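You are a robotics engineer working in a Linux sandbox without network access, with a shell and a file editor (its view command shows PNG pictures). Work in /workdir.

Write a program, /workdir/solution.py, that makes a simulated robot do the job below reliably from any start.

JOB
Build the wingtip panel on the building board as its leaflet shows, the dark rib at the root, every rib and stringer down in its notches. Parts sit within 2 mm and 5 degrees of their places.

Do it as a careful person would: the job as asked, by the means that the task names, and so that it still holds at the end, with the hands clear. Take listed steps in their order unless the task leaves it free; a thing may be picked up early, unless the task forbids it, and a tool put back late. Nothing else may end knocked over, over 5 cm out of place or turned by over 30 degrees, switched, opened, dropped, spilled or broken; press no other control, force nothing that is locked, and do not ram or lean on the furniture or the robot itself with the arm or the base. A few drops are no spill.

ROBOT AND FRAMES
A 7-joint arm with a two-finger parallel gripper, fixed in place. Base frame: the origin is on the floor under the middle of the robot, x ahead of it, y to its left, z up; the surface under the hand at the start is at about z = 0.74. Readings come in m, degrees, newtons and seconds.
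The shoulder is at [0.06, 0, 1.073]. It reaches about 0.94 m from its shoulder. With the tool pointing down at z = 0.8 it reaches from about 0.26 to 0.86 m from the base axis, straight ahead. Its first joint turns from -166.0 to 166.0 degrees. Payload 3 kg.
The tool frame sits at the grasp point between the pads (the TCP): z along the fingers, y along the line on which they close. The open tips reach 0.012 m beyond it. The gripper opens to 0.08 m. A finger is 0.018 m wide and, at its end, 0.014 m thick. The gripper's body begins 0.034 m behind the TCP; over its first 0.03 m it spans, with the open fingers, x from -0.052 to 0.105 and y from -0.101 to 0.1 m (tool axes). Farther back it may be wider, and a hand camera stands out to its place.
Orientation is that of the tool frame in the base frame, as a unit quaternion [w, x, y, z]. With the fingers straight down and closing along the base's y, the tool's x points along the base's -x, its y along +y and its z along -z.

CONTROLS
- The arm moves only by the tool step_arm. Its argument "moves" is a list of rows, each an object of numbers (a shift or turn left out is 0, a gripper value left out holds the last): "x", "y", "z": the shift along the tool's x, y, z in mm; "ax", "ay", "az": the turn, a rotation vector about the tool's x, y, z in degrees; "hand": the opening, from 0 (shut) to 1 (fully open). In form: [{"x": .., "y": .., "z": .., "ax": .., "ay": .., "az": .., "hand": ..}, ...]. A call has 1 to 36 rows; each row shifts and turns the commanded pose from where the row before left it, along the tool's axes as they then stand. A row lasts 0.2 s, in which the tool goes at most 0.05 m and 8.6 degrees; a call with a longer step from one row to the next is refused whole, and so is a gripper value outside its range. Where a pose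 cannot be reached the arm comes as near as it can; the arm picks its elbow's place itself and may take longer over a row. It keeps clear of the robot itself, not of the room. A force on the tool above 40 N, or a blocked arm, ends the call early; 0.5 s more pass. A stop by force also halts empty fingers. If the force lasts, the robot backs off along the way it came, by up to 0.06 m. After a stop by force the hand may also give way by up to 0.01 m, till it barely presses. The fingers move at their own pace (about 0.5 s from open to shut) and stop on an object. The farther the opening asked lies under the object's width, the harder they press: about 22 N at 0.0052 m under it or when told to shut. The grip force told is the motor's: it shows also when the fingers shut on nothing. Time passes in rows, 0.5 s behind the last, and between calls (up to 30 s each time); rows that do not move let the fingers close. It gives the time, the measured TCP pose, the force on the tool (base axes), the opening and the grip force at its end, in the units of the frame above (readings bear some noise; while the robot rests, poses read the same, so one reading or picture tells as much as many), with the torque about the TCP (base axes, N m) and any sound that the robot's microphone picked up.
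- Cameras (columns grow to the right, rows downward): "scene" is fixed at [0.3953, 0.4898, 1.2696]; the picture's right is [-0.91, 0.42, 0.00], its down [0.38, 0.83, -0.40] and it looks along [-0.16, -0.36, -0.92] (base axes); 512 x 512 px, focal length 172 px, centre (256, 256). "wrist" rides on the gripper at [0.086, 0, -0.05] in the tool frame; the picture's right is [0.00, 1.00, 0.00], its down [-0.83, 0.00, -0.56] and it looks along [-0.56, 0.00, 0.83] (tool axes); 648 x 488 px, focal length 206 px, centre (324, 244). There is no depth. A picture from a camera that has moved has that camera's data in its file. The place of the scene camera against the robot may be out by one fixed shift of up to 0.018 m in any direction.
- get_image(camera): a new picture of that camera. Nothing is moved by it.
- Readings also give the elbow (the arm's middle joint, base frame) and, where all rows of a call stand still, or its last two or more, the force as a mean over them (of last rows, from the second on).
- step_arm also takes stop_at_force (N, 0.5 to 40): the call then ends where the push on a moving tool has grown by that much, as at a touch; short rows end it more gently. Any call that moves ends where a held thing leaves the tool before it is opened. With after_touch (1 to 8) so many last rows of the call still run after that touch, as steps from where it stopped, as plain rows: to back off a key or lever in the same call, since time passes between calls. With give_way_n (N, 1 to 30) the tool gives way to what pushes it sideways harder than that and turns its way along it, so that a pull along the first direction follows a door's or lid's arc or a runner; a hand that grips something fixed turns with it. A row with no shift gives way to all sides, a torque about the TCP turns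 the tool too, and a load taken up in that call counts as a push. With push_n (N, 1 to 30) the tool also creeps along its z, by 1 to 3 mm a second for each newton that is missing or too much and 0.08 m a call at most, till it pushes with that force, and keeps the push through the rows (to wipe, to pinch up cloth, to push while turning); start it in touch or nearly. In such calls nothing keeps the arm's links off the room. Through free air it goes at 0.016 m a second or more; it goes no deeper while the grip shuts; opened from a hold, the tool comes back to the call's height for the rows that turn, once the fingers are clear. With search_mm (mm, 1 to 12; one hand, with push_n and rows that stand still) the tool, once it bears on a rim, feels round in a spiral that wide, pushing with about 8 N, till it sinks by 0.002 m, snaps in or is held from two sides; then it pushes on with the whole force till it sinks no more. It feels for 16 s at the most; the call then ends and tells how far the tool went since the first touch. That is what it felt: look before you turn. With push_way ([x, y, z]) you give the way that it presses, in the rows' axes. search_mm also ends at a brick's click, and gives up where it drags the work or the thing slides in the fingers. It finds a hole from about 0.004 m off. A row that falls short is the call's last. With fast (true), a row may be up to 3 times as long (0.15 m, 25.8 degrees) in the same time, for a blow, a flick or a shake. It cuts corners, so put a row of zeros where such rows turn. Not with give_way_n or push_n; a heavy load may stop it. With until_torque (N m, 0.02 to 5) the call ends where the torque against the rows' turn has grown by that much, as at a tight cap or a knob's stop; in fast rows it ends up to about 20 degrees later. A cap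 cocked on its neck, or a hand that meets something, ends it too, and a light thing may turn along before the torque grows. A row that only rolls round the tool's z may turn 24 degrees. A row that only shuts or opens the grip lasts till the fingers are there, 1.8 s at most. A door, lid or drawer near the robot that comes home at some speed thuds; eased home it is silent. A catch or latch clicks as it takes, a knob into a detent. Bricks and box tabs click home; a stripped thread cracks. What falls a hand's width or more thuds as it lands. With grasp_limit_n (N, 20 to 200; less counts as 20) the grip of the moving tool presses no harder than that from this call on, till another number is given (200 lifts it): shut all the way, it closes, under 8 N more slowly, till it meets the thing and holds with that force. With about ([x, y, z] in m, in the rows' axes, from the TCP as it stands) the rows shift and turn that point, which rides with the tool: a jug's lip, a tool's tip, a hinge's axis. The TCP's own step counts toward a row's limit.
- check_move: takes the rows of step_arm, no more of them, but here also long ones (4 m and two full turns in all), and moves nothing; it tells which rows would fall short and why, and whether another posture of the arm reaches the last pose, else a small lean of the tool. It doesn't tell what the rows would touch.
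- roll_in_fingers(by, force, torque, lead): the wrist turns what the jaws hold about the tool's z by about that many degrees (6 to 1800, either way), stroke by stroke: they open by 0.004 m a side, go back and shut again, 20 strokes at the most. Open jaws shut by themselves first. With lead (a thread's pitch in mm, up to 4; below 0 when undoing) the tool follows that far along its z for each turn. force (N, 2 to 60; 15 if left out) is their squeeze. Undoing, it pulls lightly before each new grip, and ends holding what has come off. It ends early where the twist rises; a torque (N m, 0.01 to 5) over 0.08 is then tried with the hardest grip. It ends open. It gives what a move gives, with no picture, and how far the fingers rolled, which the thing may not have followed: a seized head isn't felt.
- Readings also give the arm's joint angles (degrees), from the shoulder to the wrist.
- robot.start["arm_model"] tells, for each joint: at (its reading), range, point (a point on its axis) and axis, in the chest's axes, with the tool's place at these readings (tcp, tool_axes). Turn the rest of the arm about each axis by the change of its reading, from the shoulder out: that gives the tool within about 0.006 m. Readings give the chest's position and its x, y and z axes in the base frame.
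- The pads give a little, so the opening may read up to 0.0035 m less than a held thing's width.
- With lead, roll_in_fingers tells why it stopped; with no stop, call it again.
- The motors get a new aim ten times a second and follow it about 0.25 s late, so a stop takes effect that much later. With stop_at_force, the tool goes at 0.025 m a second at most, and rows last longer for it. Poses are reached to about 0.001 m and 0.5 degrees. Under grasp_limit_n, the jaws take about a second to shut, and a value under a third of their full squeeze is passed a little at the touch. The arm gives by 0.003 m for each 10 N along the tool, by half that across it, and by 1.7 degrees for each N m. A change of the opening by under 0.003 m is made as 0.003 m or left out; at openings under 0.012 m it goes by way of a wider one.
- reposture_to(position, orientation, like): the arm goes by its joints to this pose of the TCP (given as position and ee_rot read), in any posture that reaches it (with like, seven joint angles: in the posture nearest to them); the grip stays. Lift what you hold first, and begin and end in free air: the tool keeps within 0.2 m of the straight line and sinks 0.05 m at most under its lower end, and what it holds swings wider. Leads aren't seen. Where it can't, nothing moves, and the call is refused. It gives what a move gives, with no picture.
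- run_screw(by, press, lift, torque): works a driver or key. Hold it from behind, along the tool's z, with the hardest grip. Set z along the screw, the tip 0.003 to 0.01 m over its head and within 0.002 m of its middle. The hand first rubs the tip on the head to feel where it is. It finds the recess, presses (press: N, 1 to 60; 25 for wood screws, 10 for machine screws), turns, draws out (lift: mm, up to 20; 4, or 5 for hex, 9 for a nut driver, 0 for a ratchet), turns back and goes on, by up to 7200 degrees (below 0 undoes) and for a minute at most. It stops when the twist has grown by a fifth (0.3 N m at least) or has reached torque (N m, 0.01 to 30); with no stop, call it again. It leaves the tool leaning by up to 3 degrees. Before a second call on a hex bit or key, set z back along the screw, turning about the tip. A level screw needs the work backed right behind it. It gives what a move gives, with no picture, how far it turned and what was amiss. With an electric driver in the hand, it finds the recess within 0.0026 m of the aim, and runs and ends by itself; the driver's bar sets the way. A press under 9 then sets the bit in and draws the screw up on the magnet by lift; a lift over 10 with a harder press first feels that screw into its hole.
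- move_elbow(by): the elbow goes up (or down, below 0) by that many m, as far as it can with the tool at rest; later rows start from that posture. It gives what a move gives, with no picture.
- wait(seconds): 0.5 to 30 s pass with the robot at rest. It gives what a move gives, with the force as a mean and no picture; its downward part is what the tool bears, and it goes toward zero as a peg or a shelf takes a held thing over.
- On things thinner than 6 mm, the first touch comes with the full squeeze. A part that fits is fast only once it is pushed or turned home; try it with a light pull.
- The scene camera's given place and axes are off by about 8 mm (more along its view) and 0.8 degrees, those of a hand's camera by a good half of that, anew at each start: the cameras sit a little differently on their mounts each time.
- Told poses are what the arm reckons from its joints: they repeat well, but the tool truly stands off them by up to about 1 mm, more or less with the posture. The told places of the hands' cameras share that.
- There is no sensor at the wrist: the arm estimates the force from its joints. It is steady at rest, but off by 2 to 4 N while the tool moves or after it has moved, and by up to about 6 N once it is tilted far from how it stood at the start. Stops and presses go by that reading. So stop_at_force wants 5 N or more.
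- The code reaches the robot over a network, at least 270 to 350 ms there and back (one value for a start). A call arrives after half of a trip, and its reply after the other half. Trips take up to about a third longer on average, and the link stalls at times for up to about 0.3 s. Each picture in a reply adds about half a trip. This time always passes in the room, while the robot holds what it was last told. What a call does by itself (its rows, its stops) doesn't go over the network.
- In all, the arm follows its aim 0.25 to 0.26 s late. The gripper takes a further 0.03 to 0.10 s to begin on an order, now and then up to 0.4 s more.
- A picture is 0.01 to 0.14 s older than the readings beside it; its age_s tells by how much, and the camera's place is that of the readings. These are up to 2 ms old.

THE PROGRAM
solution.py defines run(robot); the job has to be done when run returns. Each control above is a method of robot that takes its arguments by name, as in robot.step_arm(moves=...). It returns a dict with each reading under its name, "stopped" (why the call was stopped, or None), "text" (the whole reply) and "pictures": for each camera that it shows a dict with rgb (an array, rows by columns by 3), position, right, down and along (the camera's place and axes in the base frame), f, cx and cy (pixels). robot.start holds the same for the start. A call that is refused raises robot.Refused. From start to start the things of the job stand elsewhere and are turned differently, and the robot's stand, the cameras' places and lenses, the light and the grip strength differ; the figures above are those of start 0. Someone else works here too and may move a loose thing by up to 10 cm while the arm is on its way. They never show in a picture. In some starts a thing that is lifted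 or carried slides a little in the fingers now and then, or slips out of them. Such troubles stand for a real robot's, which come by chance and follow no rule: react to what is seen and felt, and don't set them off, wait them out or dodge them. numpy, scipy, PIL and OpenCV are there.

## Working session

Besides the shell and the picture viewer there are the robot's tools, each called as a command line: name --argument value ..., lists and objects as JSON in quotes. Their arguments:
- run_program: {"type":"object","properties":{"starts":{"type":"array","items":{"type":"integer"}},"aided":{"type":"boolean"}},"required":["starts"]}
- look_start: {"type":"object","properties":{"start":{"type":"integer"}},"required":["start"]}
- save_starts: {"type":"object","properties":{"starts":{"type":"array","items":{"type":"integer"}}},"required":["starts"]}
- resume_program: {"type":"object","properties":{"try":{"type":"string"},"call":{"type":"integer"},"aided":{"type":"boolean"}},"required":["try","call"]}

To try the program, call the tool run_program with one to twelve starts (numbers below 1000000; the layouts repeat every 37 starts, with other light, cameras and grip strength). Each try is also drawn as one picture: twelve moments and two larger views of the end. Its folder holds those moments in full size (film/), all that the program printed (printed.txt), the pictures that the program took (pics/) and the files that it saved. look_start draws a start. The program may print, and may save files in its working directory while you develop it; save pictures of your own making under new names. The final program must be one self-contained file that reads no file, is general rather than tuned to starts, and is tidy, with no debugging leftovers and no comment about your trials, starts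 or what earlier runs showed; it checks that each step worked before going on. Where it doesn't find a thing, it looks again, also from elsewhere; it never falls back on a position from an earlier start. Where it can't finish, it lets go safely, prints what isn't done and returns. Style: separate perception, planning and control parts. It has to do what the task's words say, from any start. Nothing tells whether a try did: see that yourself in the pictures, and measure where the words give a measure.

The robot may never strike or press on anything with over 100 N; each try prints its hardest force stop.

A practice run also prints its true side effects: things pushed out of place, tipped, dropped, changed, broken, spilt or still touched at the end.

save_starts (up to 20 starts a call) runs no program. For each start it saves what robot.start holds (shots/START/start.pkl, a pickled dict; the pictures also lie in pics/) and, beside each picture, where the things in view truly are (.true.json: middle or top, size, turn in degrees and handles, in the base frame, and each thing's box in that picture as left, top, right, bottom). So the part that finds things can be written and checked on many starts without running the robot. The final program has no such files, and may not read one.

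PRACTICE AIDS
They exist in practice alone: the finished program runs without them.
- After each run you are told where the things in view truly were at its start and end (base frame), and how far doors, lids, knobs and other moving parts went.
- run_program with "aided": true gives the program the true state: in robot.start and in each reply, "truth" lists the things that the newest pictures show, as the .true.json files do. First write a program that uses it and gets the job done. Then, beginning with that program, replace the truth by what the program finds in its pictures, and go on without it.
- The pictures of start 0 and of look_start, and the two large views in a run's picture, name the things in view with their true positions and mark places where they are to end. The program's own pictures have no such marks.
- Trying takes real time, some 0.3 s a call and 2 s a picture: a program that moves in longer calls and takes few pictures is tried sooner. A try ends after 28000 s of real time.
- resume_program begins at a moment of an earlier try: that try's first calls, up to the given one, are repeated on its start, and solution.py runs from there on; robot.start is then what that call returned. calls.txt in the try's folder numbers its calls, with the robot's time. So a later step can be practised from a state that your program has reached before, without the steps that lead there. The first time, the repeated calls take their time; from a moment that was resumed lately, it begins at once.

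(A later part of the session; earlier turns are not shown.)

View /workdir/v/sc1.png

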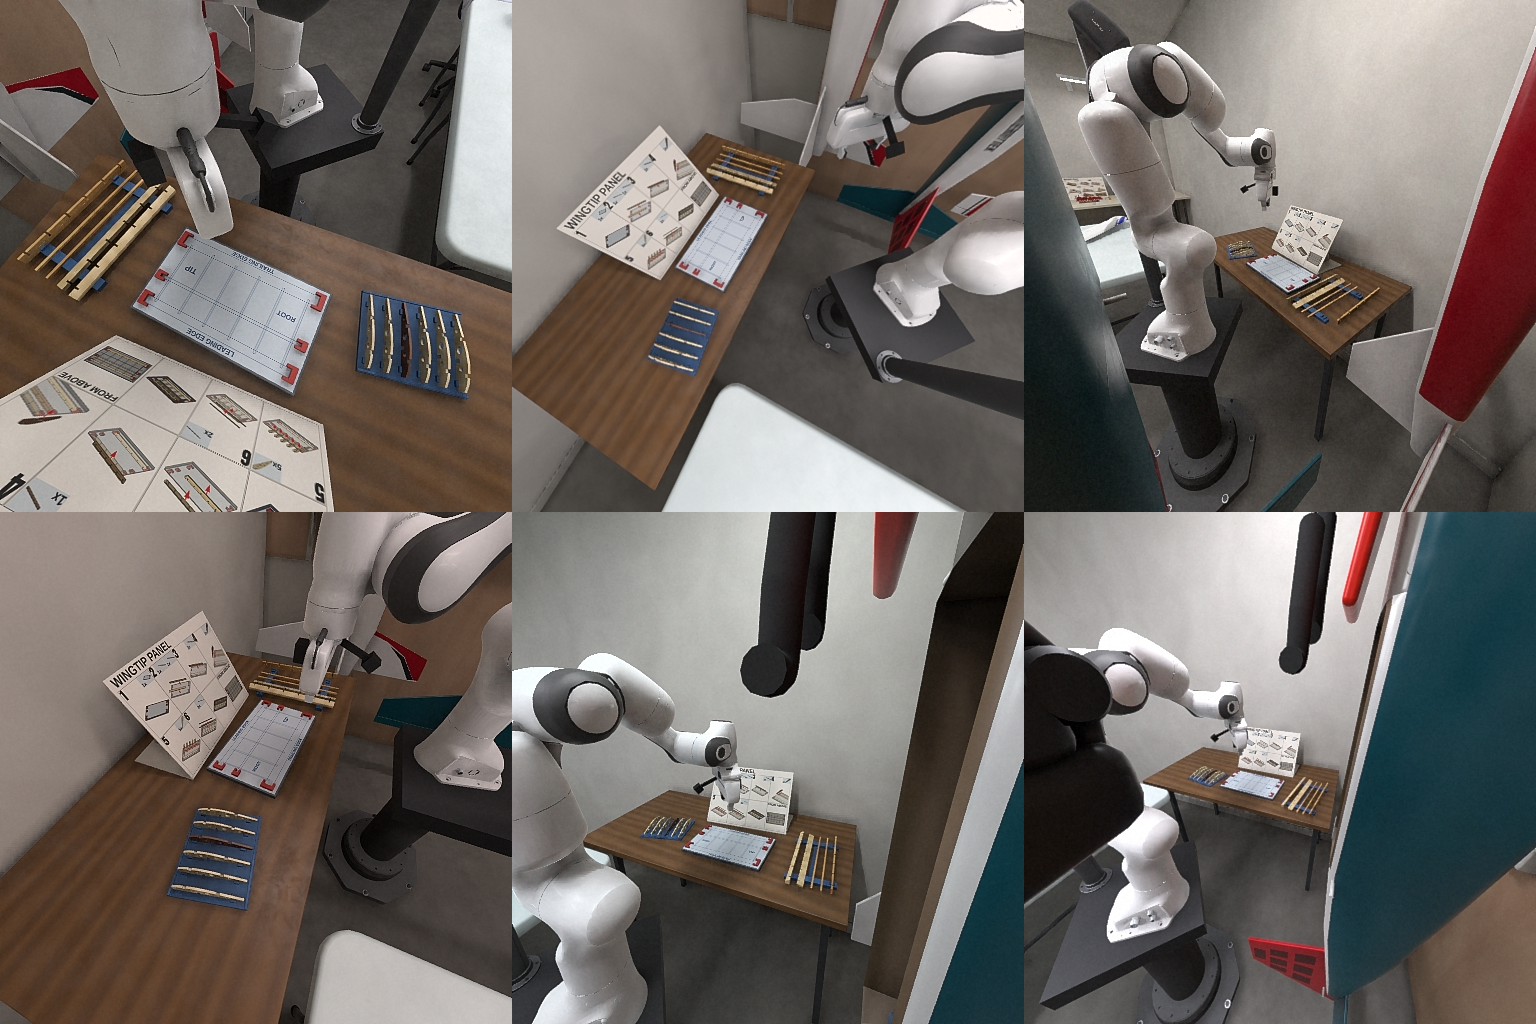

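View /workdir/v/sc2.png

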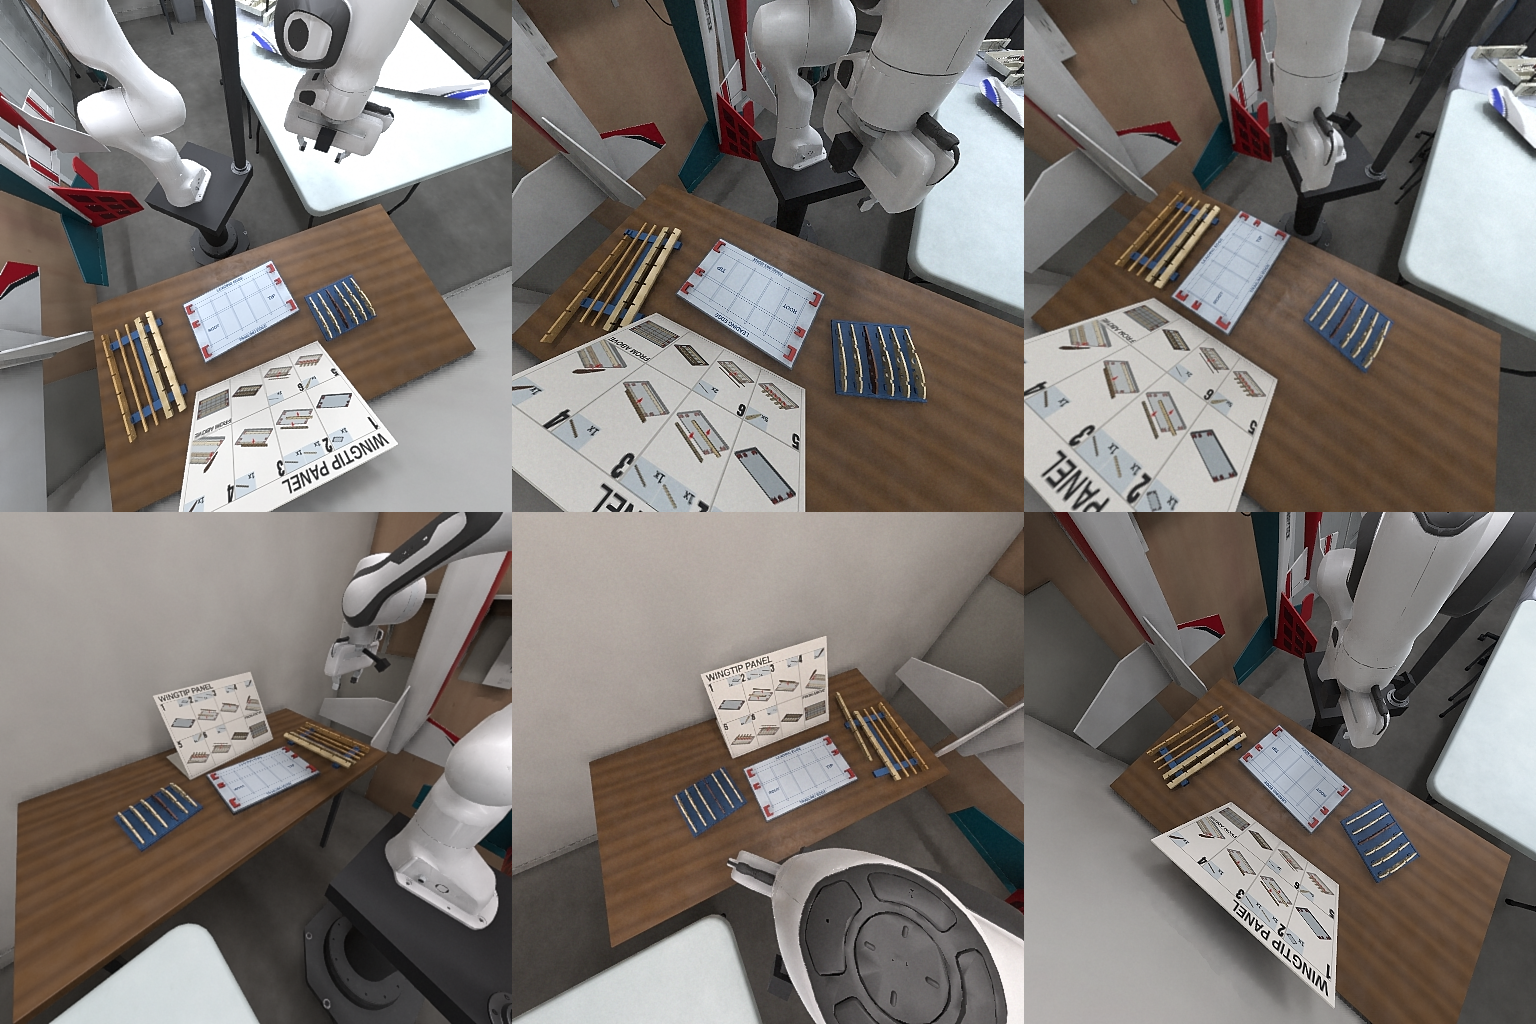

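look_start --start 4

```text
clock: 0.0
position: [0.431, 0.1471, 1.0125]
ee_rot: [0.0, -0.001, 1.0, 0.0]
contact_force: [0.0, 0.0, 0.0]
ft_torque: [0.0, 0.0, 0.0]
grip_width: 0.08
gripper_force: 0.1
joint angles: [19.5, -21.5, 2.2, 150.5, 1.0, 51.0, 20.8]
elbow: [0.0219, -0.01, 1.397]
chest position: [0.0001, 0.0002, 1.073]
chest axes: [[1.0, 0.0, 0.0], [0.0, 1.0, 0.0], [0.0, 0.0, 1.0]]
pictures: runs/002_start4/pics/000_scene.png, runs/002_start4/pics/000_wrist.png
```

View /workdir/runs/002_start4/pics/000_scene.png

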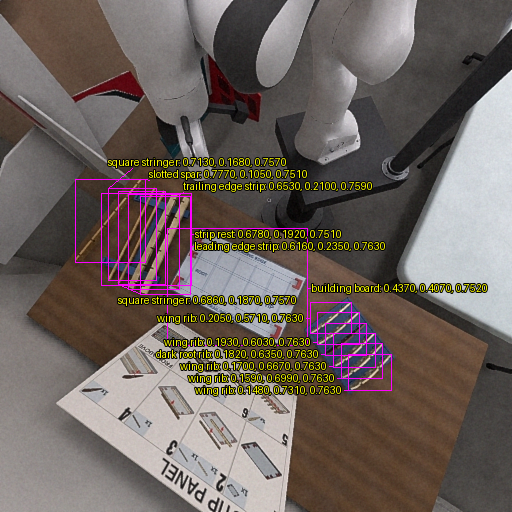

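save_starts --starts '[20,21,22,23,24,25,26,27,28,29,30,31,32,33,34,35,36]'

```text
shots/20: start.pkl, pics/000_scene.true.json, pics/000_wrist.true.json
shots/21: start.pkl, pics/000_scene.true.json, pics/000_wrist.true.json
shots/22: start.pkl, pics/000_scene.true.json, pics/000_wrist.true.json
shots/23: start.pkl, pics/000_scene.true.json, pics/000_wrist.true.json
shots/24: start.pkl, pics/000_scene.true.json, pics/000_wrist.true.json
shots/25: start.pkl, pics/000_scene.true.json, pics/000_wrist.true.json
shots/26: start.pkl, pics/000_scene.true.json, pics/000_wrist.true.json
shots/27: start.pkl, pics/000_scene.true.json, pics/000_wrist.true.json
shots/28: start.pkl, pics/000_scene.true.json, pics/000_wrist.true.json
shots/29: start.pkl, pics/000_scene.true.json, pics/000_wrist.true.json
shots/30: start.pkl, pics/000_scene.true.json, pics/000_wrist.true.json
shots/31: start.pkl, pics/000_scene.true.json, pics/000_wrist.true.json
shots/32: start.pkl, pics/000_scene.true.json, pics/000_wrist.true.json
shots/33: start.pkl, pics/000_scene.true.json, pics/000_wrist.true.json
shots/34: start.pkl, pics/000_scene.true.json, pics/000_wrist.true.json
shots/35: start.pkl, pics/000_scene.true.json, pics/000_wrist.true.json
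shots/36: start.pkl, pics/000_scene.true.json, pics/000_wrist.true.json
```

```bash
cd /workdir; cat > lay.py <<'E'
import json,pickle,numpy as np,cv2
def things(i):
    out={}
    for c in ('scene','wrist'):
        t=json.load(open(f'shots/{i}/pics/000_{c}.true.json'))
        for x in t['things']:
            out[(x['name'],tuple(x['centre']))]=x
    return list(out.values())
if __name__=='__main__':
    import matplotlib
E
python3 -c "import matplotlib; print(matplotlib.__version__)"; python3 -c "import torch" ; python3 -c "import mujoco"; python3 -c "import numba"; which gcc g++; pip list 2>/dev/null | head -40
python3 - <<'E'
import json,numpy as np,cv2,pickle
def things(i):
    out={}
    for c in ('scene','wrist'):
        t=json.load(open(f'/workdir/shots/{i}/pics/000_{c}.true.json'))
        for x in t['things']:
            out[(x['name'],tuple(x['centre']))]=x
    return list(out.values())
tiles=[]
S=230
for i in range(37):
    im=np.full((330,300,3),255,np.uint8)
    def P(x,y): return (int(200-y*S*0.0+ (x)*S-170),int(220-y*S))
    cv2.circle(im,P(0.06,0),3,(0,0,0),-1); cv2.circle(im,P(0.06,0),int(0.8*S),(200,200,200),1)
    for t in things(i):
        c=t['centre'];s=t['size'];a=np.radians(t['yaw'])
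        R=np.array([[np.cos(a),-np.sin(a)],[np.sin(a),np.cos(a)]])
        pts=np.array([P(*(np.array(c[:2])+R@np.array([sx*s[0]/2,sy*s[1]/2]))) for sx,sy in((1,1),(1,-1),(-1,-1),(-1,1))])
        col={'building board':(0,0,255),'leaflet':(150,150,150),'dark root rib':(0,0,0),'leading edge strip':(0,160,0),'trailing edge strip':(200,0,200),'slotted spar':(0,120,255),'strip rest':(255,200,150),'rib holder':(255,200,150)}.get(t['name'],(200,100,0))
        cv2.polylines(im,[pts],True,col,1)
        if t['name']=='building board': cv2.arrowedLine(im,P(*c[:2]),P(*(np.array(c[:2])+R@[0.1,0])),col,1)
    cv2.putText(im,str(i),(5,20),0,0.6,(0,0,0),1)
    tiles.append(im)
while len(tiles)<42: tiles.append(np.zeros_like(tiles[0]))
cv2.imwrite('/workdir/v/lay.png',np.vstack([np.hstack(tiles[k*7:k*7+7]) for k in range(6)]))
for i in range(37):
    T=things(i)
    s=f'{i}: '
    for t in T:
        if t['name']=='building board': s+=f"board {t['centre'][:2]} {t['yaw']} "
    for t in T:
        if t['name'] in('leading edge strip','trailing edge strip','slotted spar','square stringer'):
            if t['foot_top_z'][0]<0.753 or t['tilt'] : s+=f"| {t['name']} {t['centre']} {t['size']} yaw {t['yaw']} tilt {t['tilt']} {t['foot_top_z']}"
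    print(s, len(T))
E
```

```text
0: board [0.396, 0.425] -51.0 | leading edge strip [0.718, 0.159, 0.749] [0.316, 0.016, 0.019] yaw 43.0 tilt 0 [0.74, 0.759]| slotted spar [0.748, 0.125, 0.751] [0.316, 0.006, 0.022] yaw -130.0 tilt 0 [0.74, 0.762] 13
1: board [0.363, 0.396] -39.0 | slotted spar [0.743, 0.109, 0.751] [0.316, 0.006, 0.022] yaw -138.0 tilt 0 [0.74, 0.762] 14
2: board [0.468, 0.435] -47.0 | slotted spar [0.744, 0.089, 0.759] [0.316, 0.006, 0.022] yaw 23.0 tilt 10 [0.74, 0.779] 13
3: board [0.433, 0.484] -44.0  13
4: board [0.437, 0.407] 139.0 | slotted spar [0.777, 0.105, 0.751] [0.316, 0.006, 0.022] yaw -137.0 tilt 0 [0.74, 0.762] 13
5: board [0.405, 0.504] -41.0  13
6: board [0.386, 0.509] -49.0  14
7: board [0.428, 0.543] -46.0  12
8: board [0.302, 0.465] -46.0 | slotted spar [0.645, 0.225, 0.751] [0.316, 0.006, 0.022] yaw 47.0 tilt 0 [0.74, 0.762] 13
9: board [0.562, 0.127] -95.0 | slotted spar [0.579, -0.319, 0.751] [0.316, 0.006, 0.022] yaw -176.0 tilt 0 [0.74, 0.762] 15
10: board [0.461, 0.454] -44.0  14
11: board [0.539, 0.515] -47.0  12
12: board [0.388, 0.439] 142.0  12
13: board [0.381, 0.504] -49.0 | slotted spar [0.782, 0.329, 0.762] [0.316, 0.006, 0.022] yaw 55.0 tilt 4 [0.74, 0.784] 13
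14: board [0.471, 0.413] -136.0  13
15: board [0.549, 0.086] -96.0  13
16: board [0.368, 0.501] -45.0 | leading edge strip [0.638, 0.363, 0.763] [0.316, 0.016, 0.019] yaw -143.0 tilt 5 [0.74, 0.787] 12
17: board [0.313, 0.429] -54.0  14
18: board [0.44, 0.465] -45.0 | slotted spar [0.725, 0.128, 0.751] [0.316, 0.006, 0.022] yaw 46.0 tilt 0 [0.74, 0.762] 15
19: board [0.411, 0.532] -46.0 | slotted spar [0.551, 0.375, 0.751] [0.316, 0.006, 0.022] yaw 46.0 tilt 0 [0.74, 0.762] 13
20: board [0.352, 0.413] -47.0 | slotted spar [0.697, 0.084, 0.751] [0.316, 0.006, 0.022] yaw -127.0 tilt 0 [0.74, 0.762] 13
21: board [0.354, 0.482] -44.0  13
22: board [0.699, 0.09] -93.0 | slotted spar [0.725, -0.362, 0.751] [0.316, 0.006, 0.022] yaw 179.0 tilt 0 [0.74, 0.762] 13
23: board [0.405, 0.428] -46.0 | slotted spar [0.73, 0.123, 0.751] [0.316, 0.006, 0.022] yaw 58.0 tilt 0 [0.74, 0.762] 13
24: board [0.319, 0.52] -44.0  12
25: board [0.788, 0.083] -85.0  12
26: board [0.489, 0.524] -36.0 | slotted spar [0.835, 0.2, 0.751] [0.316, 0.006, 0.022] yaw 51.0 tilt 0 [0.74, 0.762] 13
27: board [0.31, 0.494] -53.0 | slotted spar [0.619, 0.137, 0.751] [0.316, 0.006, 0.022] yaw 44.0 tilt 0 [0.74, 0.762] 13
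28: board [0.399, 0.565] -49.0 | slotted spar [0.69, 0.236, 0.751] [0.316, 0.006, 0.022] yaw -147.0 tilt 0 [0.74, 0.762] 12
29: board [0.381, 0.494] -47.0 | slotted spar [0.692, 0.184, 0.751] [0.316, 0.006, 0.022] yaw 53.0 tilt 0 [0.74, 0.762] 13
30: board [0.469, -0.275] -133.0  13
31: board [0.474, 0.429] -47.0 | slotted spar [0.838, 0.154, 0.751] [0.316, 0.006, 0.022] yaw -146.0 tilt 0 [0.74, 0.762] 12
32: board [0.464, 0.508] -50.0 | slotted spar [0.783, 0.207, 0.751] [0.316, 0.006, 0.022] yaw -118.0 tilt 0 [0.74, 0.762] 13
33: board [0.488, 0.555] -46.0 | leading edge strip [0.771, 0.197, 0.749] [0.316, 0.016, 0.019] yaw 47.0 tilt 0 [0.74, 0.759] 13
34: board [0.364, 0.478] -53.0  12
35: board [0.309, 0.496] -47.0  13
36: board [0.37, 0.487] -42.0  13Traceback (most recent call last):
  File "<string>", line 1, in <module>
    import matplotlib; print(matplotlib.__version__)
    ^^^^^^^^^^^^^^^^^
ModuleNotFoundError: No module named 'matplotlib'
Traceback (most recent call last):
  File "<string>", line 1, in <module>
    import torch
ModuleNotFoundError: No module named 'torch'
Traceback (most recent call last):
  File "<string>", line 1, in <module>
    import numba
ModuleNotFoundError: No module named 'numba'
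which: no gcc in (/usr/local/sbin:/usr/local/bin:/usr/sbin:/usr/bin:/sbin:/bin)
which: no g++ in (/usr/local/sbin:/usr/local/bin:/usr/sbin:/usr/bin:/sbin:/bin)
```

View /workdir/v/lay.png

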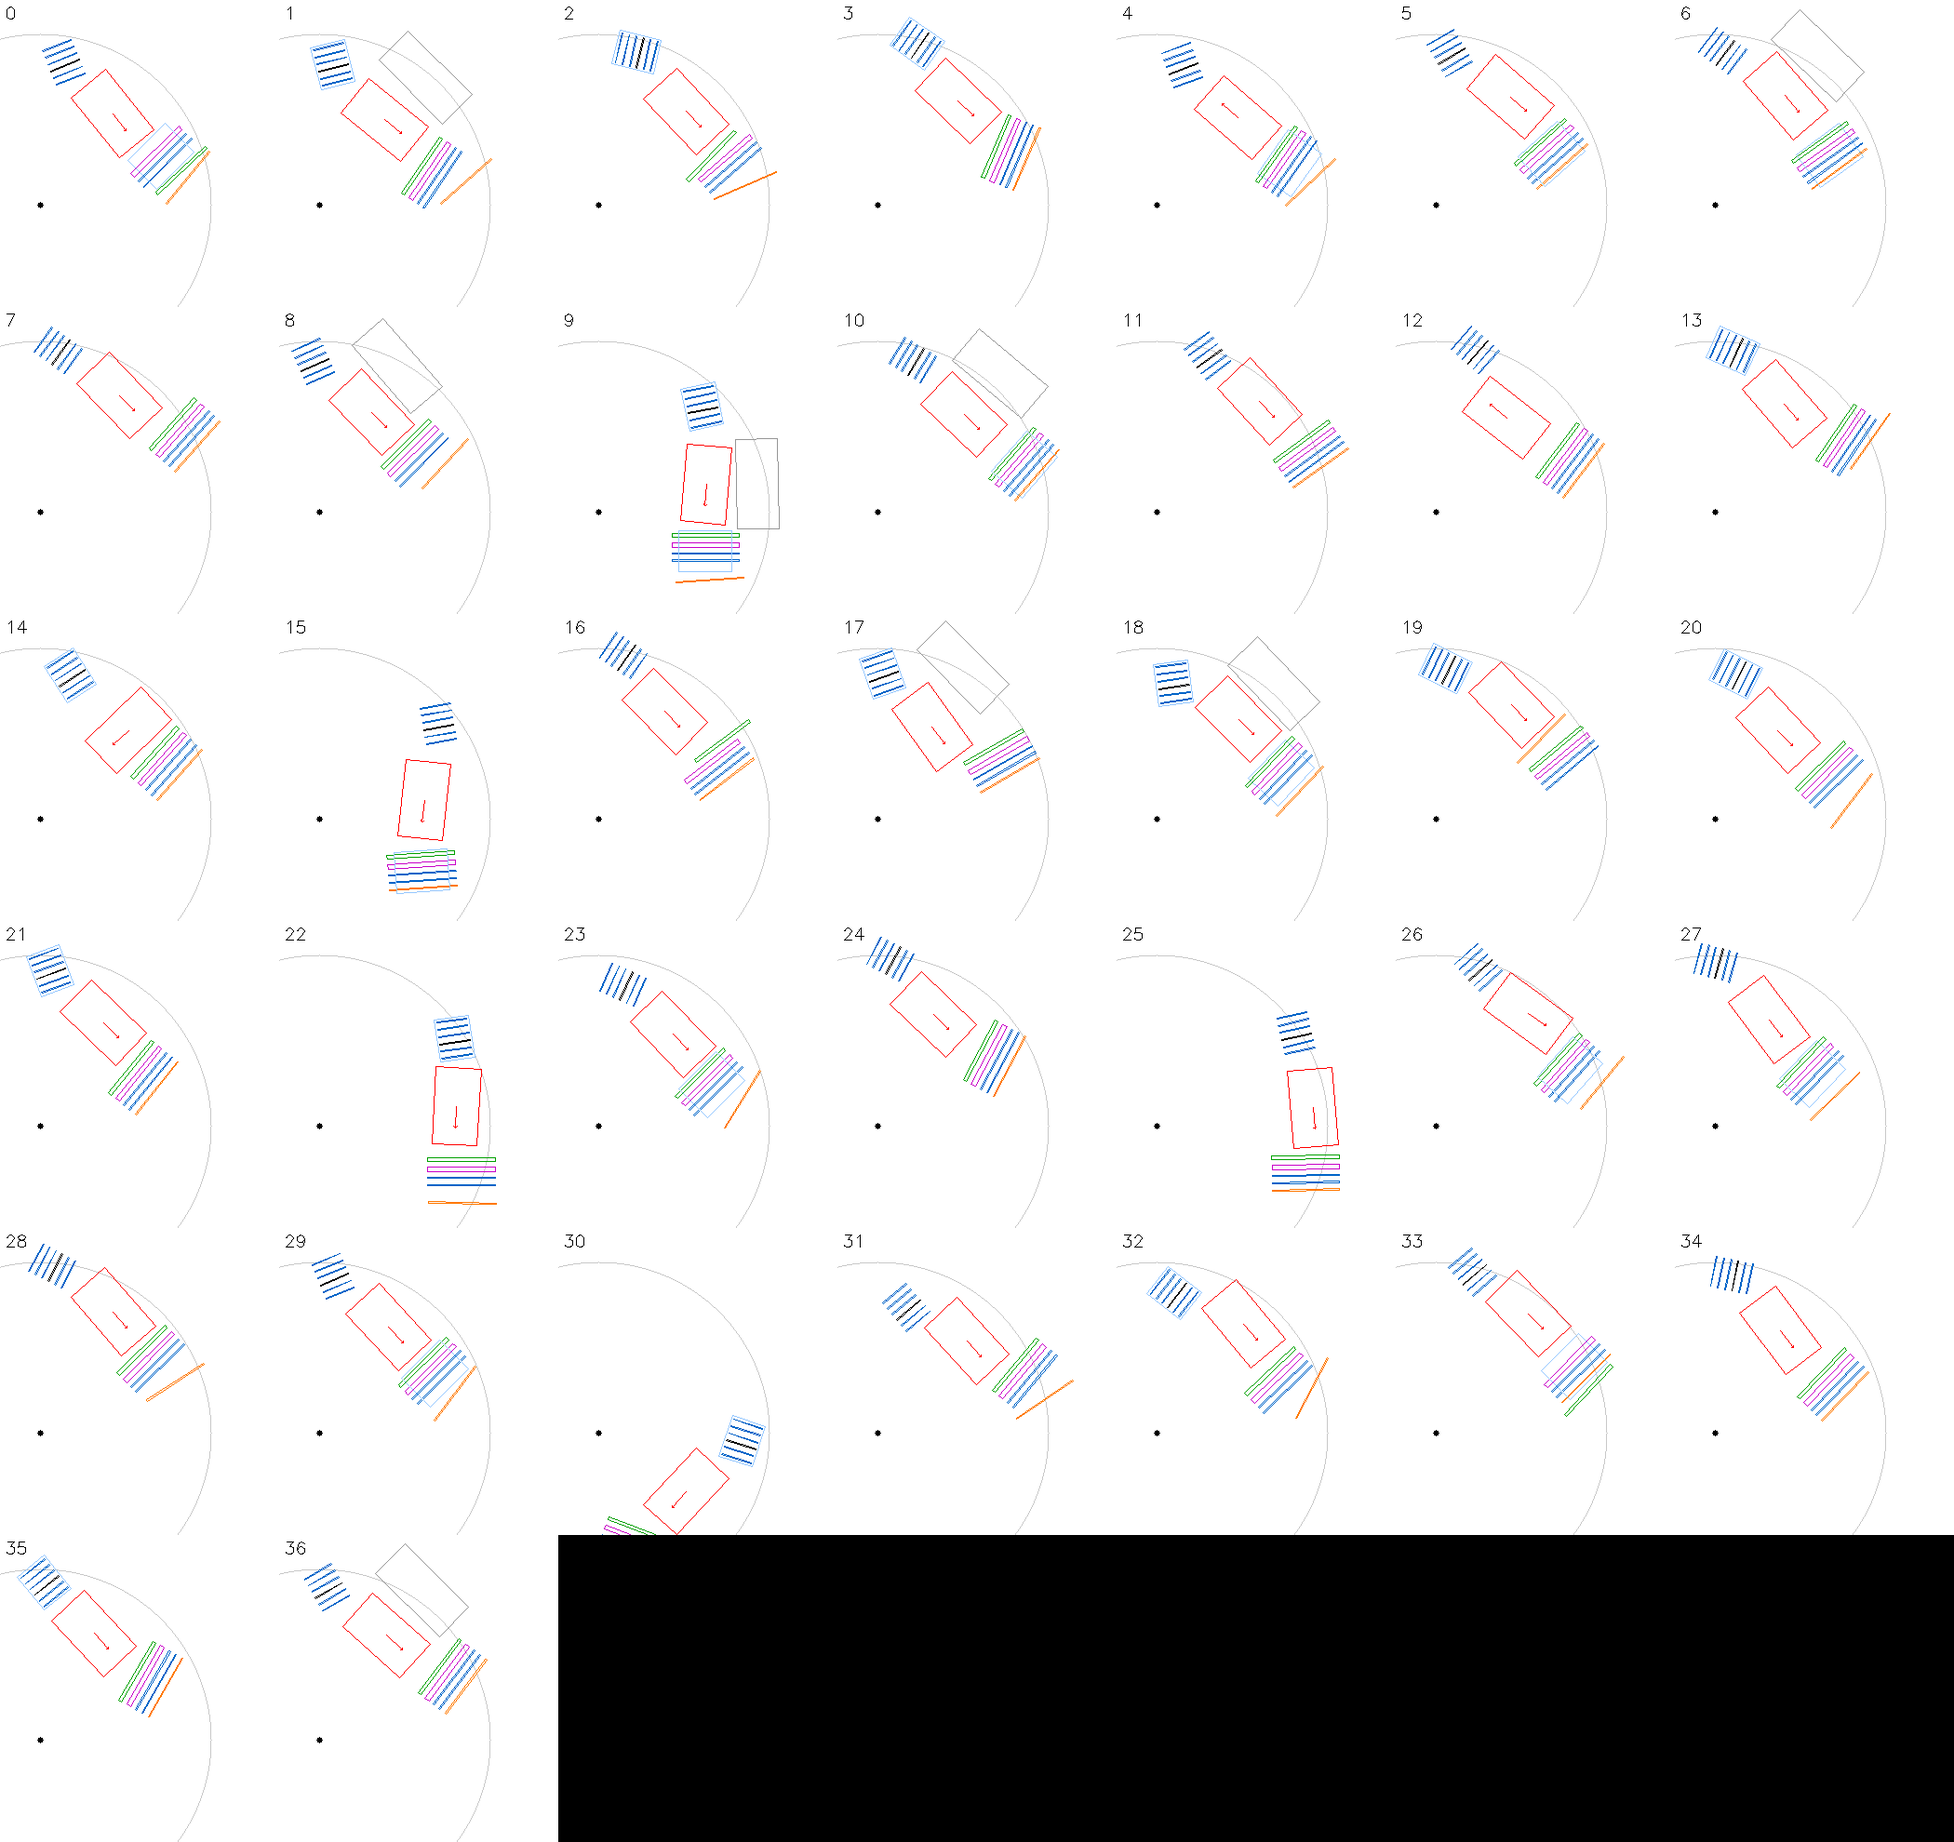

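```bash
cd /workdir; mkdir -p dev; cat > dev/base.py <<'E'
import numpy as np, pickle, json, time
from scipy.spatial.transform import Rotation as Rot
def q2R(q): return Rot.from_quat([q[1],q[2],q[3],q[0]]).as_matrix()
def R2q(R):
    x,y,z,w=Rot.from_matrix(R).as_quat(); return [float(w),float(x),float(y),float(z)]
CAM_P=np.array([0.086,0,-0.05]); _a=np.array([-0.5611,0,0.8278]); _a/=np.linalg.norm(_a)
CAM_R=np.column_stack([[0,1,0],np.cross(_a,[0,1,0]),_a])
def down(yaw,pitch=0):
    # tool -x points along heading yaw (deg); pitch leans fingers toward heading
    R0=np.array([[-1,0,0],[0,1,0],[0,0,-1.]])
    return Rot.from_euler('z',yaw,degrees=True).as_matrix()@Rot.from_euler('y',-pitch,degrees=True).as_matrix()@R0
class Arm:
    def __init__(s,robot):
        s.r=robot; s.last=robot.start; s.n=0
    def pose(s): return np.array(s.last['position']),q2R(s.last['ee_rot'])
    def rows(s,p,R,step=0.04,ang=7,hand=None,p0=None,R0=None):
        if p0 is None: p0,R0=s.pose()
        rv=Rot.from_matrix(R0.T@R).as_rotvec()
        n=max(1,int(np.ceil(max(np.linalg.norm(p-p0)/step,np.degrees(np.linalg.norm(rv))/ang))))
        out=[];Rc=R0
        for i in range(n):
            d=Rc.T@(p-p0)/n*1000; a=np.degrees(rv)/n
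            row=dict(x=d[0],y=d[1],z=d[2],ax=a[0],ay=a[1],az=a[2]); row={k:float(v) for k,v in row.items()}
            if hand is not None: row['hand']=hand
            out.append(row); Rc=Rc@Rot.from_rotvec(rv/n).as_matrix()
        return out
    def go(s,p,R,step=0.04,ang=7,hand=None,**kw):
        rows=s.rows(np.array(p,float),R,step,ang,hand)
        for i in range(0,len(rows),36):
            s.last=s.r.step_arm(moves=rows[i:i+36],**kw)
        pp,RR=s.pose()
        print('go',np.round(p,4),'err',np.round((pp-p)*1000,1),np.round(np.degrees(Rot.from_matrix(R.T@RR).as_rotvec()),2),s.last['stopped'],s.last['joint angles'],s.last['contact_force'],'t',s.last['clock'],'pics',list(s.last.get('pictures',{})))
        return s.last
    def pic(s,name=None,cam='wrist'):
        r=s.r.get_image(camera=cam)
        if name: pickle.dump(r,open(name+'.pkl','wb'))
        return r
    def look(s,target,dist,yaw,pitch,**kw):
        R=down(yaw,pitch); c=np.array(target)-R@CAM_R[:,2]*dist
        return s.go(c-R@CAM_P,R,**kw)
E
cat > dev/e1.py <<'E'
def run(robot):
    A=Arm(robot)
    print(robot.start.keys()); print(robot.start['truth'])
    c=np.array([0.553,0.594,0.873]); f=np.array([np.cos(np.pi/4),np.sin(np.pi/4),0]); l=np.array([-f[1],f[0],0])
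    A.go([0.36,0.40,1.05],down(45))
    print(A.last['text'])
    A.look(c-f*0.03,0.25,45,20); r=A.pic('leaf0'); print(r['text']); print(r.keys())
    k=0
    for h,b in((0.04,-0.01),(-0.06,-0.06)):
        for s in (0.14,0.05,-0.05,-0.14):
            A.look(c+f*b+l*s+[0,0,h],0.155,45,22); k+=1; A.pic(f'leaf{k}')
    A.go([0.36,0.40,1.0],down(45))
E
cat dev/base.py dev/e1.py > solution.py
```

```text
(no output)
```

run_program --starts '[1]' --aided true

```text
start 1: the program ran to its end; ended at 25 s after 20 calls; force stops 0; side effects: none; picture: runs/004_start1/film.png
truly, at the start (base frame, m): building board middle [0.363, 0.396, 0.752], turned -39.0 degrees; leading edge strip middle [0.536, 0.181, 0.763], turned 56.0 degrees; trailing edge strip middle [0.573, 0.156, 0.759], turned 56.0 degrees; slotted spar middle [0.743, 0.109, 0.751], turned -138.0 degrees; dark root rib middle [0.124, 0.639, 0.763], turned -76.0 degrees; wing rib middle [0.108, 0.705, 0.763], turned -76.0 degrees; wing rib middle [0.1, 0.738, 0.763], turned -76.0 degrees; wing rib middle [0.116, 0.672, 0.763], turned -76.0 degrees; wing rib middle [0.132, 0.606, 0.763], turned -76.0 degrees; wing rib middle [0.14, 0.573, 0.763], turned -76.0 degrees; square stringer middle [0.607, 0.134, 0.757], turned 56.0 degrees; square stringer middle [0.634, 0.116, 0.757], turned 56.0 degrees; leaflet middle [0.553, 0.594, 0.873], turned -45.0 degrees; rib holder middle [0.12, 0.655, 0.747], turned -76.0 degrees
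truly, at the end (base frame, m): building board middle [0.363, 0.396, 0.752], turned -39.0 degrees; leading edge strip middle [0.536, 0.181, 0.763], turned 56.0 degrees; trailing edge strip middle [0.573, 0.156, 0.759], turned 56.0 degrees; slotted spar middle [0.743, 0.109, 0.751], turned -138.0 degrees; dark root rib middle [0.124, 0.639, 0.763], turned -76.0 degrees; wing rib middle [0.108, 0.705, 0.763], turned -76.0 degrees; wing rib middle [0.1, 0.738, 0.763], turned -76.0 degrees; wing rib middle [0.116, 0.672, 0.763], turned -76.0 degrees; wing rib middle [0.132, 0.606, 0.763], turned -76.0 degrees; wing rib middle [0.14, 0.573, 0.763], turned -76.0 degrees; square stringer middle [0.607, 0.134, 0.757], turned 56.0 degrees; square stringer middle [0.634, 0.116, 0.757], turned 56.0 degrees; leaflet middle [0.553, 0.594, 0.873], turned -45.0 degrees; strip rest middle [0.598, 0.14, 0.751], turned 56.0 degrees; rib holder middle [0.12, 0.655, 0.747], turned -76.0 degrees
 stringer', 'centre': [0.634, 0.116, 0.757], 'size': [0.316, 0.006, 0.006], 'yaw': 56.0, 'tilt': 0, 'foot_top_z': [0.754, 0.76]}, {'name': 'leaflet', 'centre': [0.553, 0.594, 0.873], 'size': [0.42, 0.193, 0.265], 'yaw': -45.0, 'tilt': 0, 'foot_top_z': [0.74, 1.005]}, {'name': 'rib holder', 'centre': [0.12, 0.655, 0.747], 'size': [0.2, 0.162, 0.015], 'yaw': -76.0, 'tilt': 0, 'foot_top_z': [0.74, 0.755]}]
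go [0.36 0.4  1.05] err [-0.4 -0.4  0.4] [-0.11 -0.04 -0.28] None [56.8, -6.9, -3.6, 129.8, -0.3, 57.0, 8.1] [0.6, -0.6, 0.4] t 2.1 pics []
clock: 2.1
position: [0.3596, 0.3996, 1.0504]
ee_rot: [0.0, -0.385, 0.923, 0.001]
contact_force: [0.6, -0.6, 0.4]
ft_torque: [-0.06, 0.24, -0.06]
grip_width: 0.08
gripper_force: 0.0
joint angles: [56.8, -6.9, -3.6, 129.8, -0.3, 57.0, 8.1]
elbow: [0.0881, 0.034, 1.3969]
joints allow a turn about the tool's z of: [110.0, -220.0]
chest position: [-0.0, -0.0001, 1.0729]
chest axes: [[1.0, 0.0, 0.0], [0.0, 1.0, 0.0], [0.0, 0.0, 1.0]]
go [0.4578 0.4988 1.0019] err [ 0.7 -0.6 -0. ] [0.32 0.42 0.35] None [55.1, 12.1, -3.7, 120.2, -3.9, 28.3, 10.3] [1.4, -2.2, 0.0] t 3.7 pics []
taken
dict_keys(['stopped', 'text', 'taken', 'truth', 'pictures'])
go [0.4256 0.6645 0.9852] err [0.2 0.2 1.4] [-0.14 -0.17  0.21] None [65.6, 32.3, -4.4, 92.1, -6.9, 34.6, 22.4] [0.9, -1.9, 0.6] t 6.0 pics []
go [0.4892 0.6009 0.9852] err [-0.2 -0.3 -0.8] [ 0.08 -0.03 -0.31] None [57.8, 28.7, -3.3, 98.5, -4.5, 31.2, 13.3] [0.3, -1.0, 0.7] t 8.2 pics []
go [0.5599 0.5302 0.9852] err [-0.6  1.4  0.3] [ 0.08 -0.03 -0.31] None [48.1, 27.1, -1.4, 101.1, -0.3, 29.8, 1.8] [0.3, -1.5, 0.4] t 10.0 pics []
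go [0.6235 0.4666 0.9852] err [-0.   0.  -0.2] [-0.41 -0.15  0.15] None [38.9, 27.5, 0.6, 100.6, 4.5, 30.0, -8.9] [0.9, -0.2, -0.2] t 12.0 pics []
go [0.3902 0.6292 0.8852] err [ 1.7 -1.2 -1.1] [0.28 0.11 0.39] None [70.7, 34.5, -8.9, 106.0, -6.8, 19.3, 25.8] [0.9, -1.1, 0.6] t 15.0 pics []
go [0.4538 0.5656 0.8852] err [-0.3  0.5  0.4] [-0.05  0.02 -0.18] None [60.4, 31.1, -5.4, 111.7, -4.9, 15.8, 15.6] [0.2, -1.6, 0.4] t 16.9 pics []
go [0.5246 0.4948 0.8852] err [ 0.1  0.2 -0.1] [-0.06  0.14 -0.02] None [47.3, 29.6, -0.5, 114.4, -1.8, 14.0, 3.4] [0.4, -1.3, 0.5] t 18.9 pics []
go [0.5882 0.4312 0.8852] err [-0.5  1.3 -0.1] [ 0.09  0.08 -0.05] None [35.2, 30.1, 4.2, 113.6, 1.1, 14.6, -7.7] [1.2, -1.9, -0.7] t 21.6 pics []
go [0.36 0.4  1.  ] err [ 0.5 -0.7 -0.8] [ 0.07 -0.47  0.23] None [45.2, -3.2, 7.8, 133.9, 0.4, 48.8, 7.9] [1.4, -0.2, 1.5] t 25.1 pics []
```

```bash
cd /workdir; ls runs/004_start1 runs/004_start1/pics; python3 - <<'E'
import cv2,glob,numpy as np
fs=sorted(glob.glob('/workdir/runs/004_start1/pics/*wrist.png'))
print(fs)
ims=[cv2.imread(f) for f in fs[-9:]]
cv2.imwrite('/workdir/v/a.png',np.vstack([np.hstack(ims[k*3:k*3+3]) for k in range(3)]))
E
```

```text
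runs/004_start1:
calls.txt
film
film.png
leaf0.pkl
leaf1.pkl
leaf2.pkl
leaf3.pkl
leaf4.pkl
leaf5.pkl
leaf6.pkl
leaf7.pkl
leaf8.pkl
pics
printed.txt
solution.py

runs/004_start1/pics:
000_scene.json
000_scene.png
000_wrist.json
000_wrist.png
003_wrist.json
003_wrist.png
006_wrist.json
006_wrist.png
008_wrist.json
008_wrist.png
010_wrist.json
010_wrist.png
013_wrist.json
013_wrist.png
015_wrist.json
015_wrist.png
017_wrist.json
017_wrist.png
020_wrist.json
020_wrist.png
022_wrist.json
022_wrist.png
['/workdir/runs/004_start1/pics/000_wrist.png', '/workdir/runs/004_start1/pics/003_wrist.png', '/workdir/runs/004_start1/pics/006_wrist.png', '/workdir/runs/004_start1/pics/008_wrist.png', '/workdir/runs/004_start1/pics/010_wrist.png', '/workdir/runs/004_start1/pics/013_wrist.png', '/workdir/runs/004_start1/pics/015_wrist.png', '/workdir/runs/004_start1/pics/017_wrist.png', '/workdir/runs/004_start1/pics/020_wrist.png', '/workdir/runs/004_start1/pics/022_wrist.png']
```

View /workdir/v/a.png

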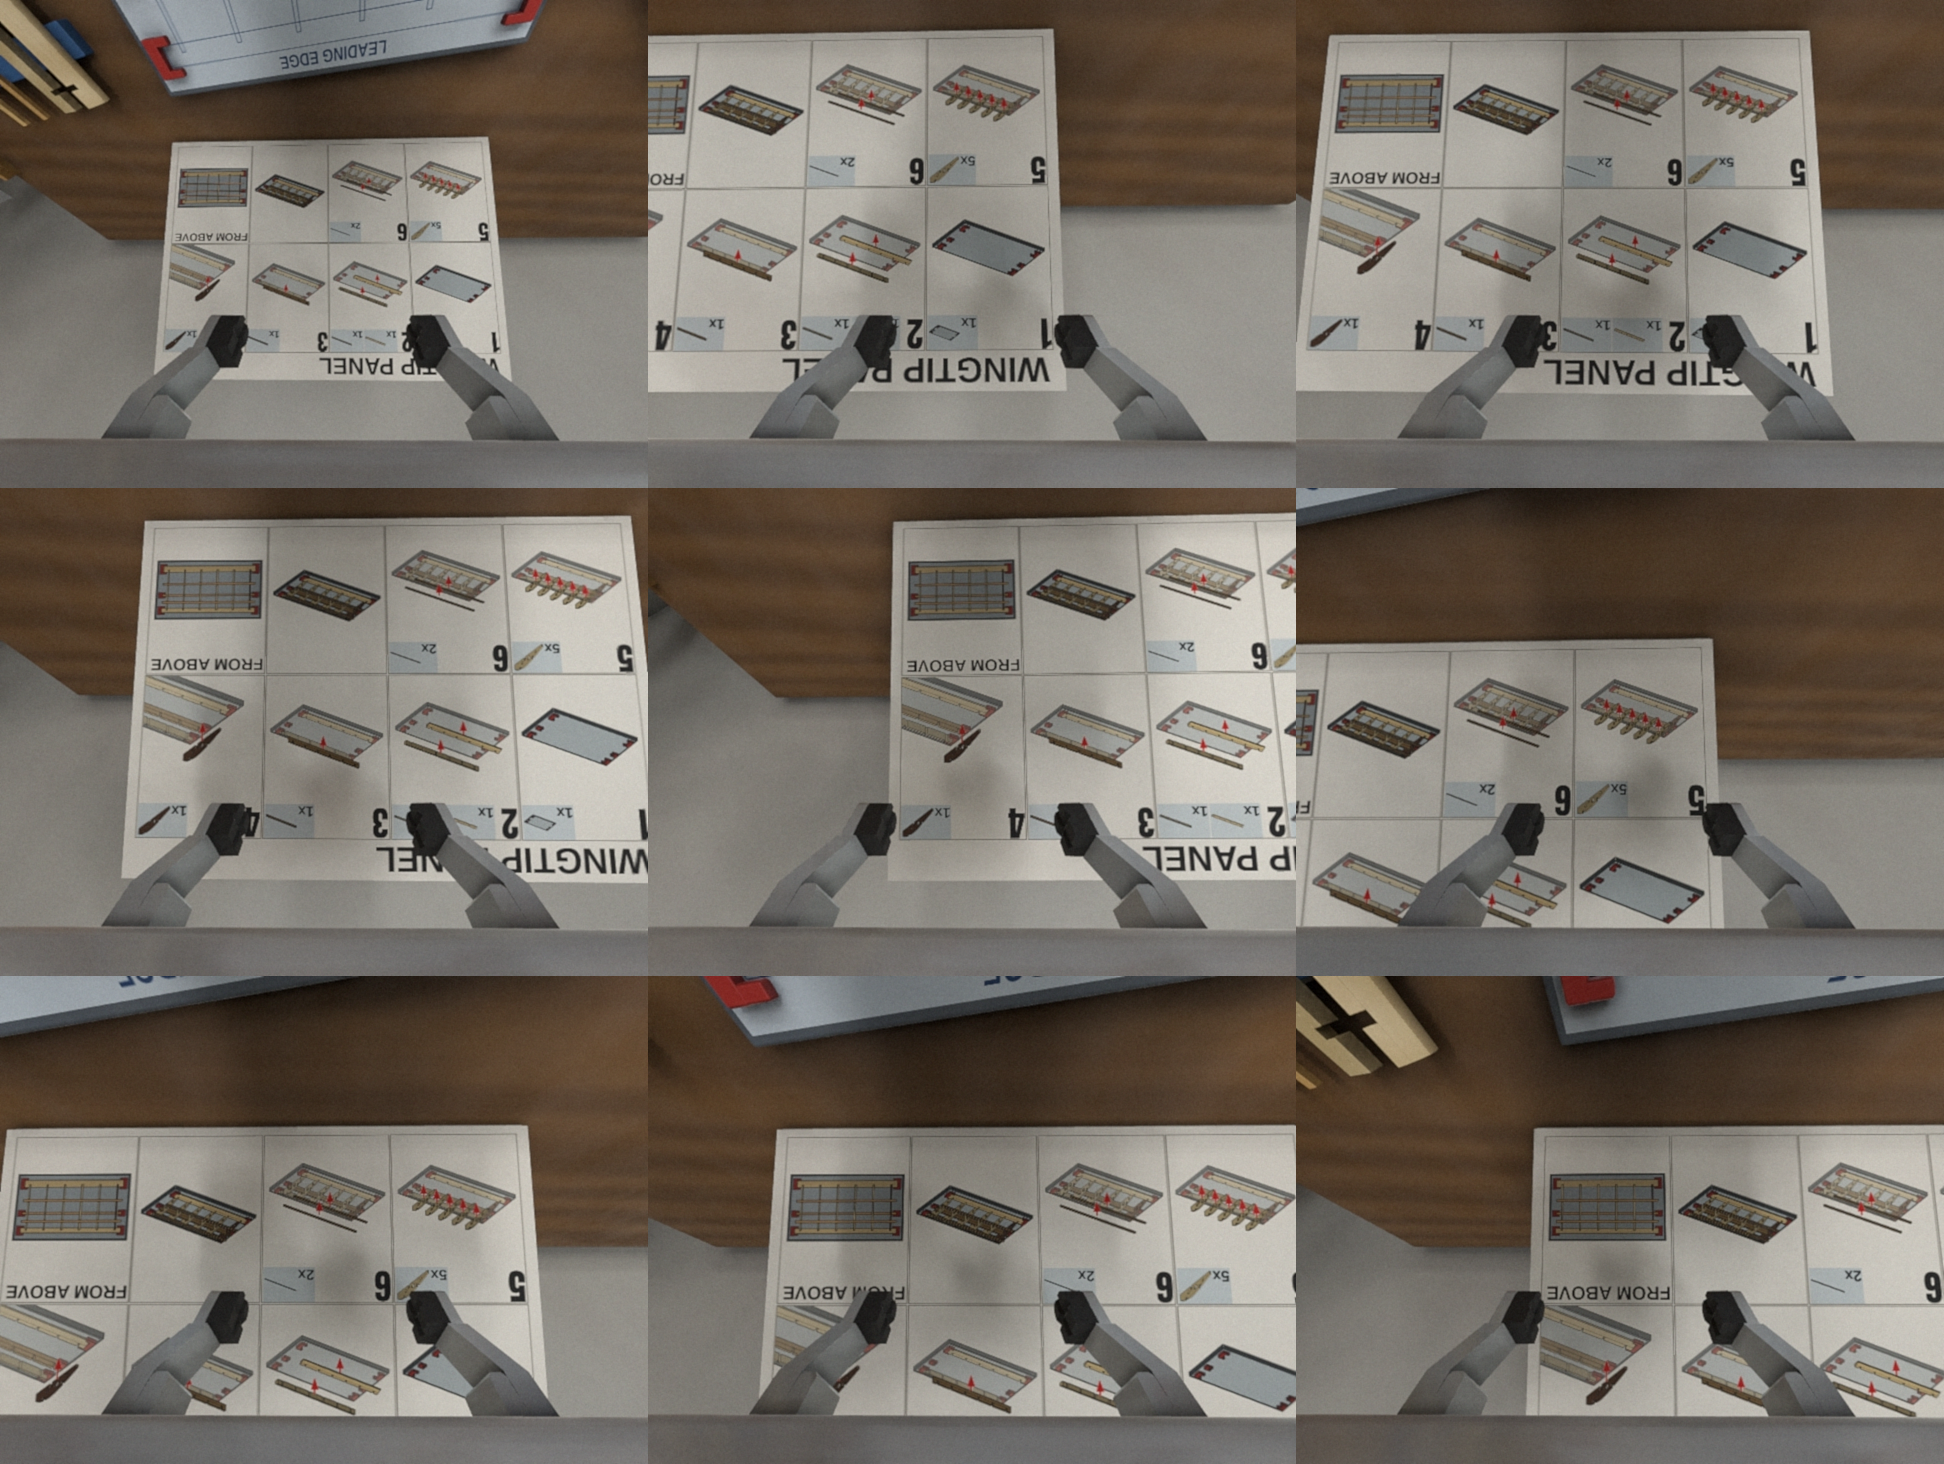

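```bash
cd /workdir; python3 - <<'E'
import cv2,glob,numpy as np
a=cv2.imread('runs/004_start1/pics/010_wrist.png')[20:360,110:648][::-1,::-1]
cv2.imwrite('v/a.png',cv2.resize(a,None,fx=3,fy=3,interpolation=cv2.INTER_CUBIC))
E
```

```text
(no output)
```

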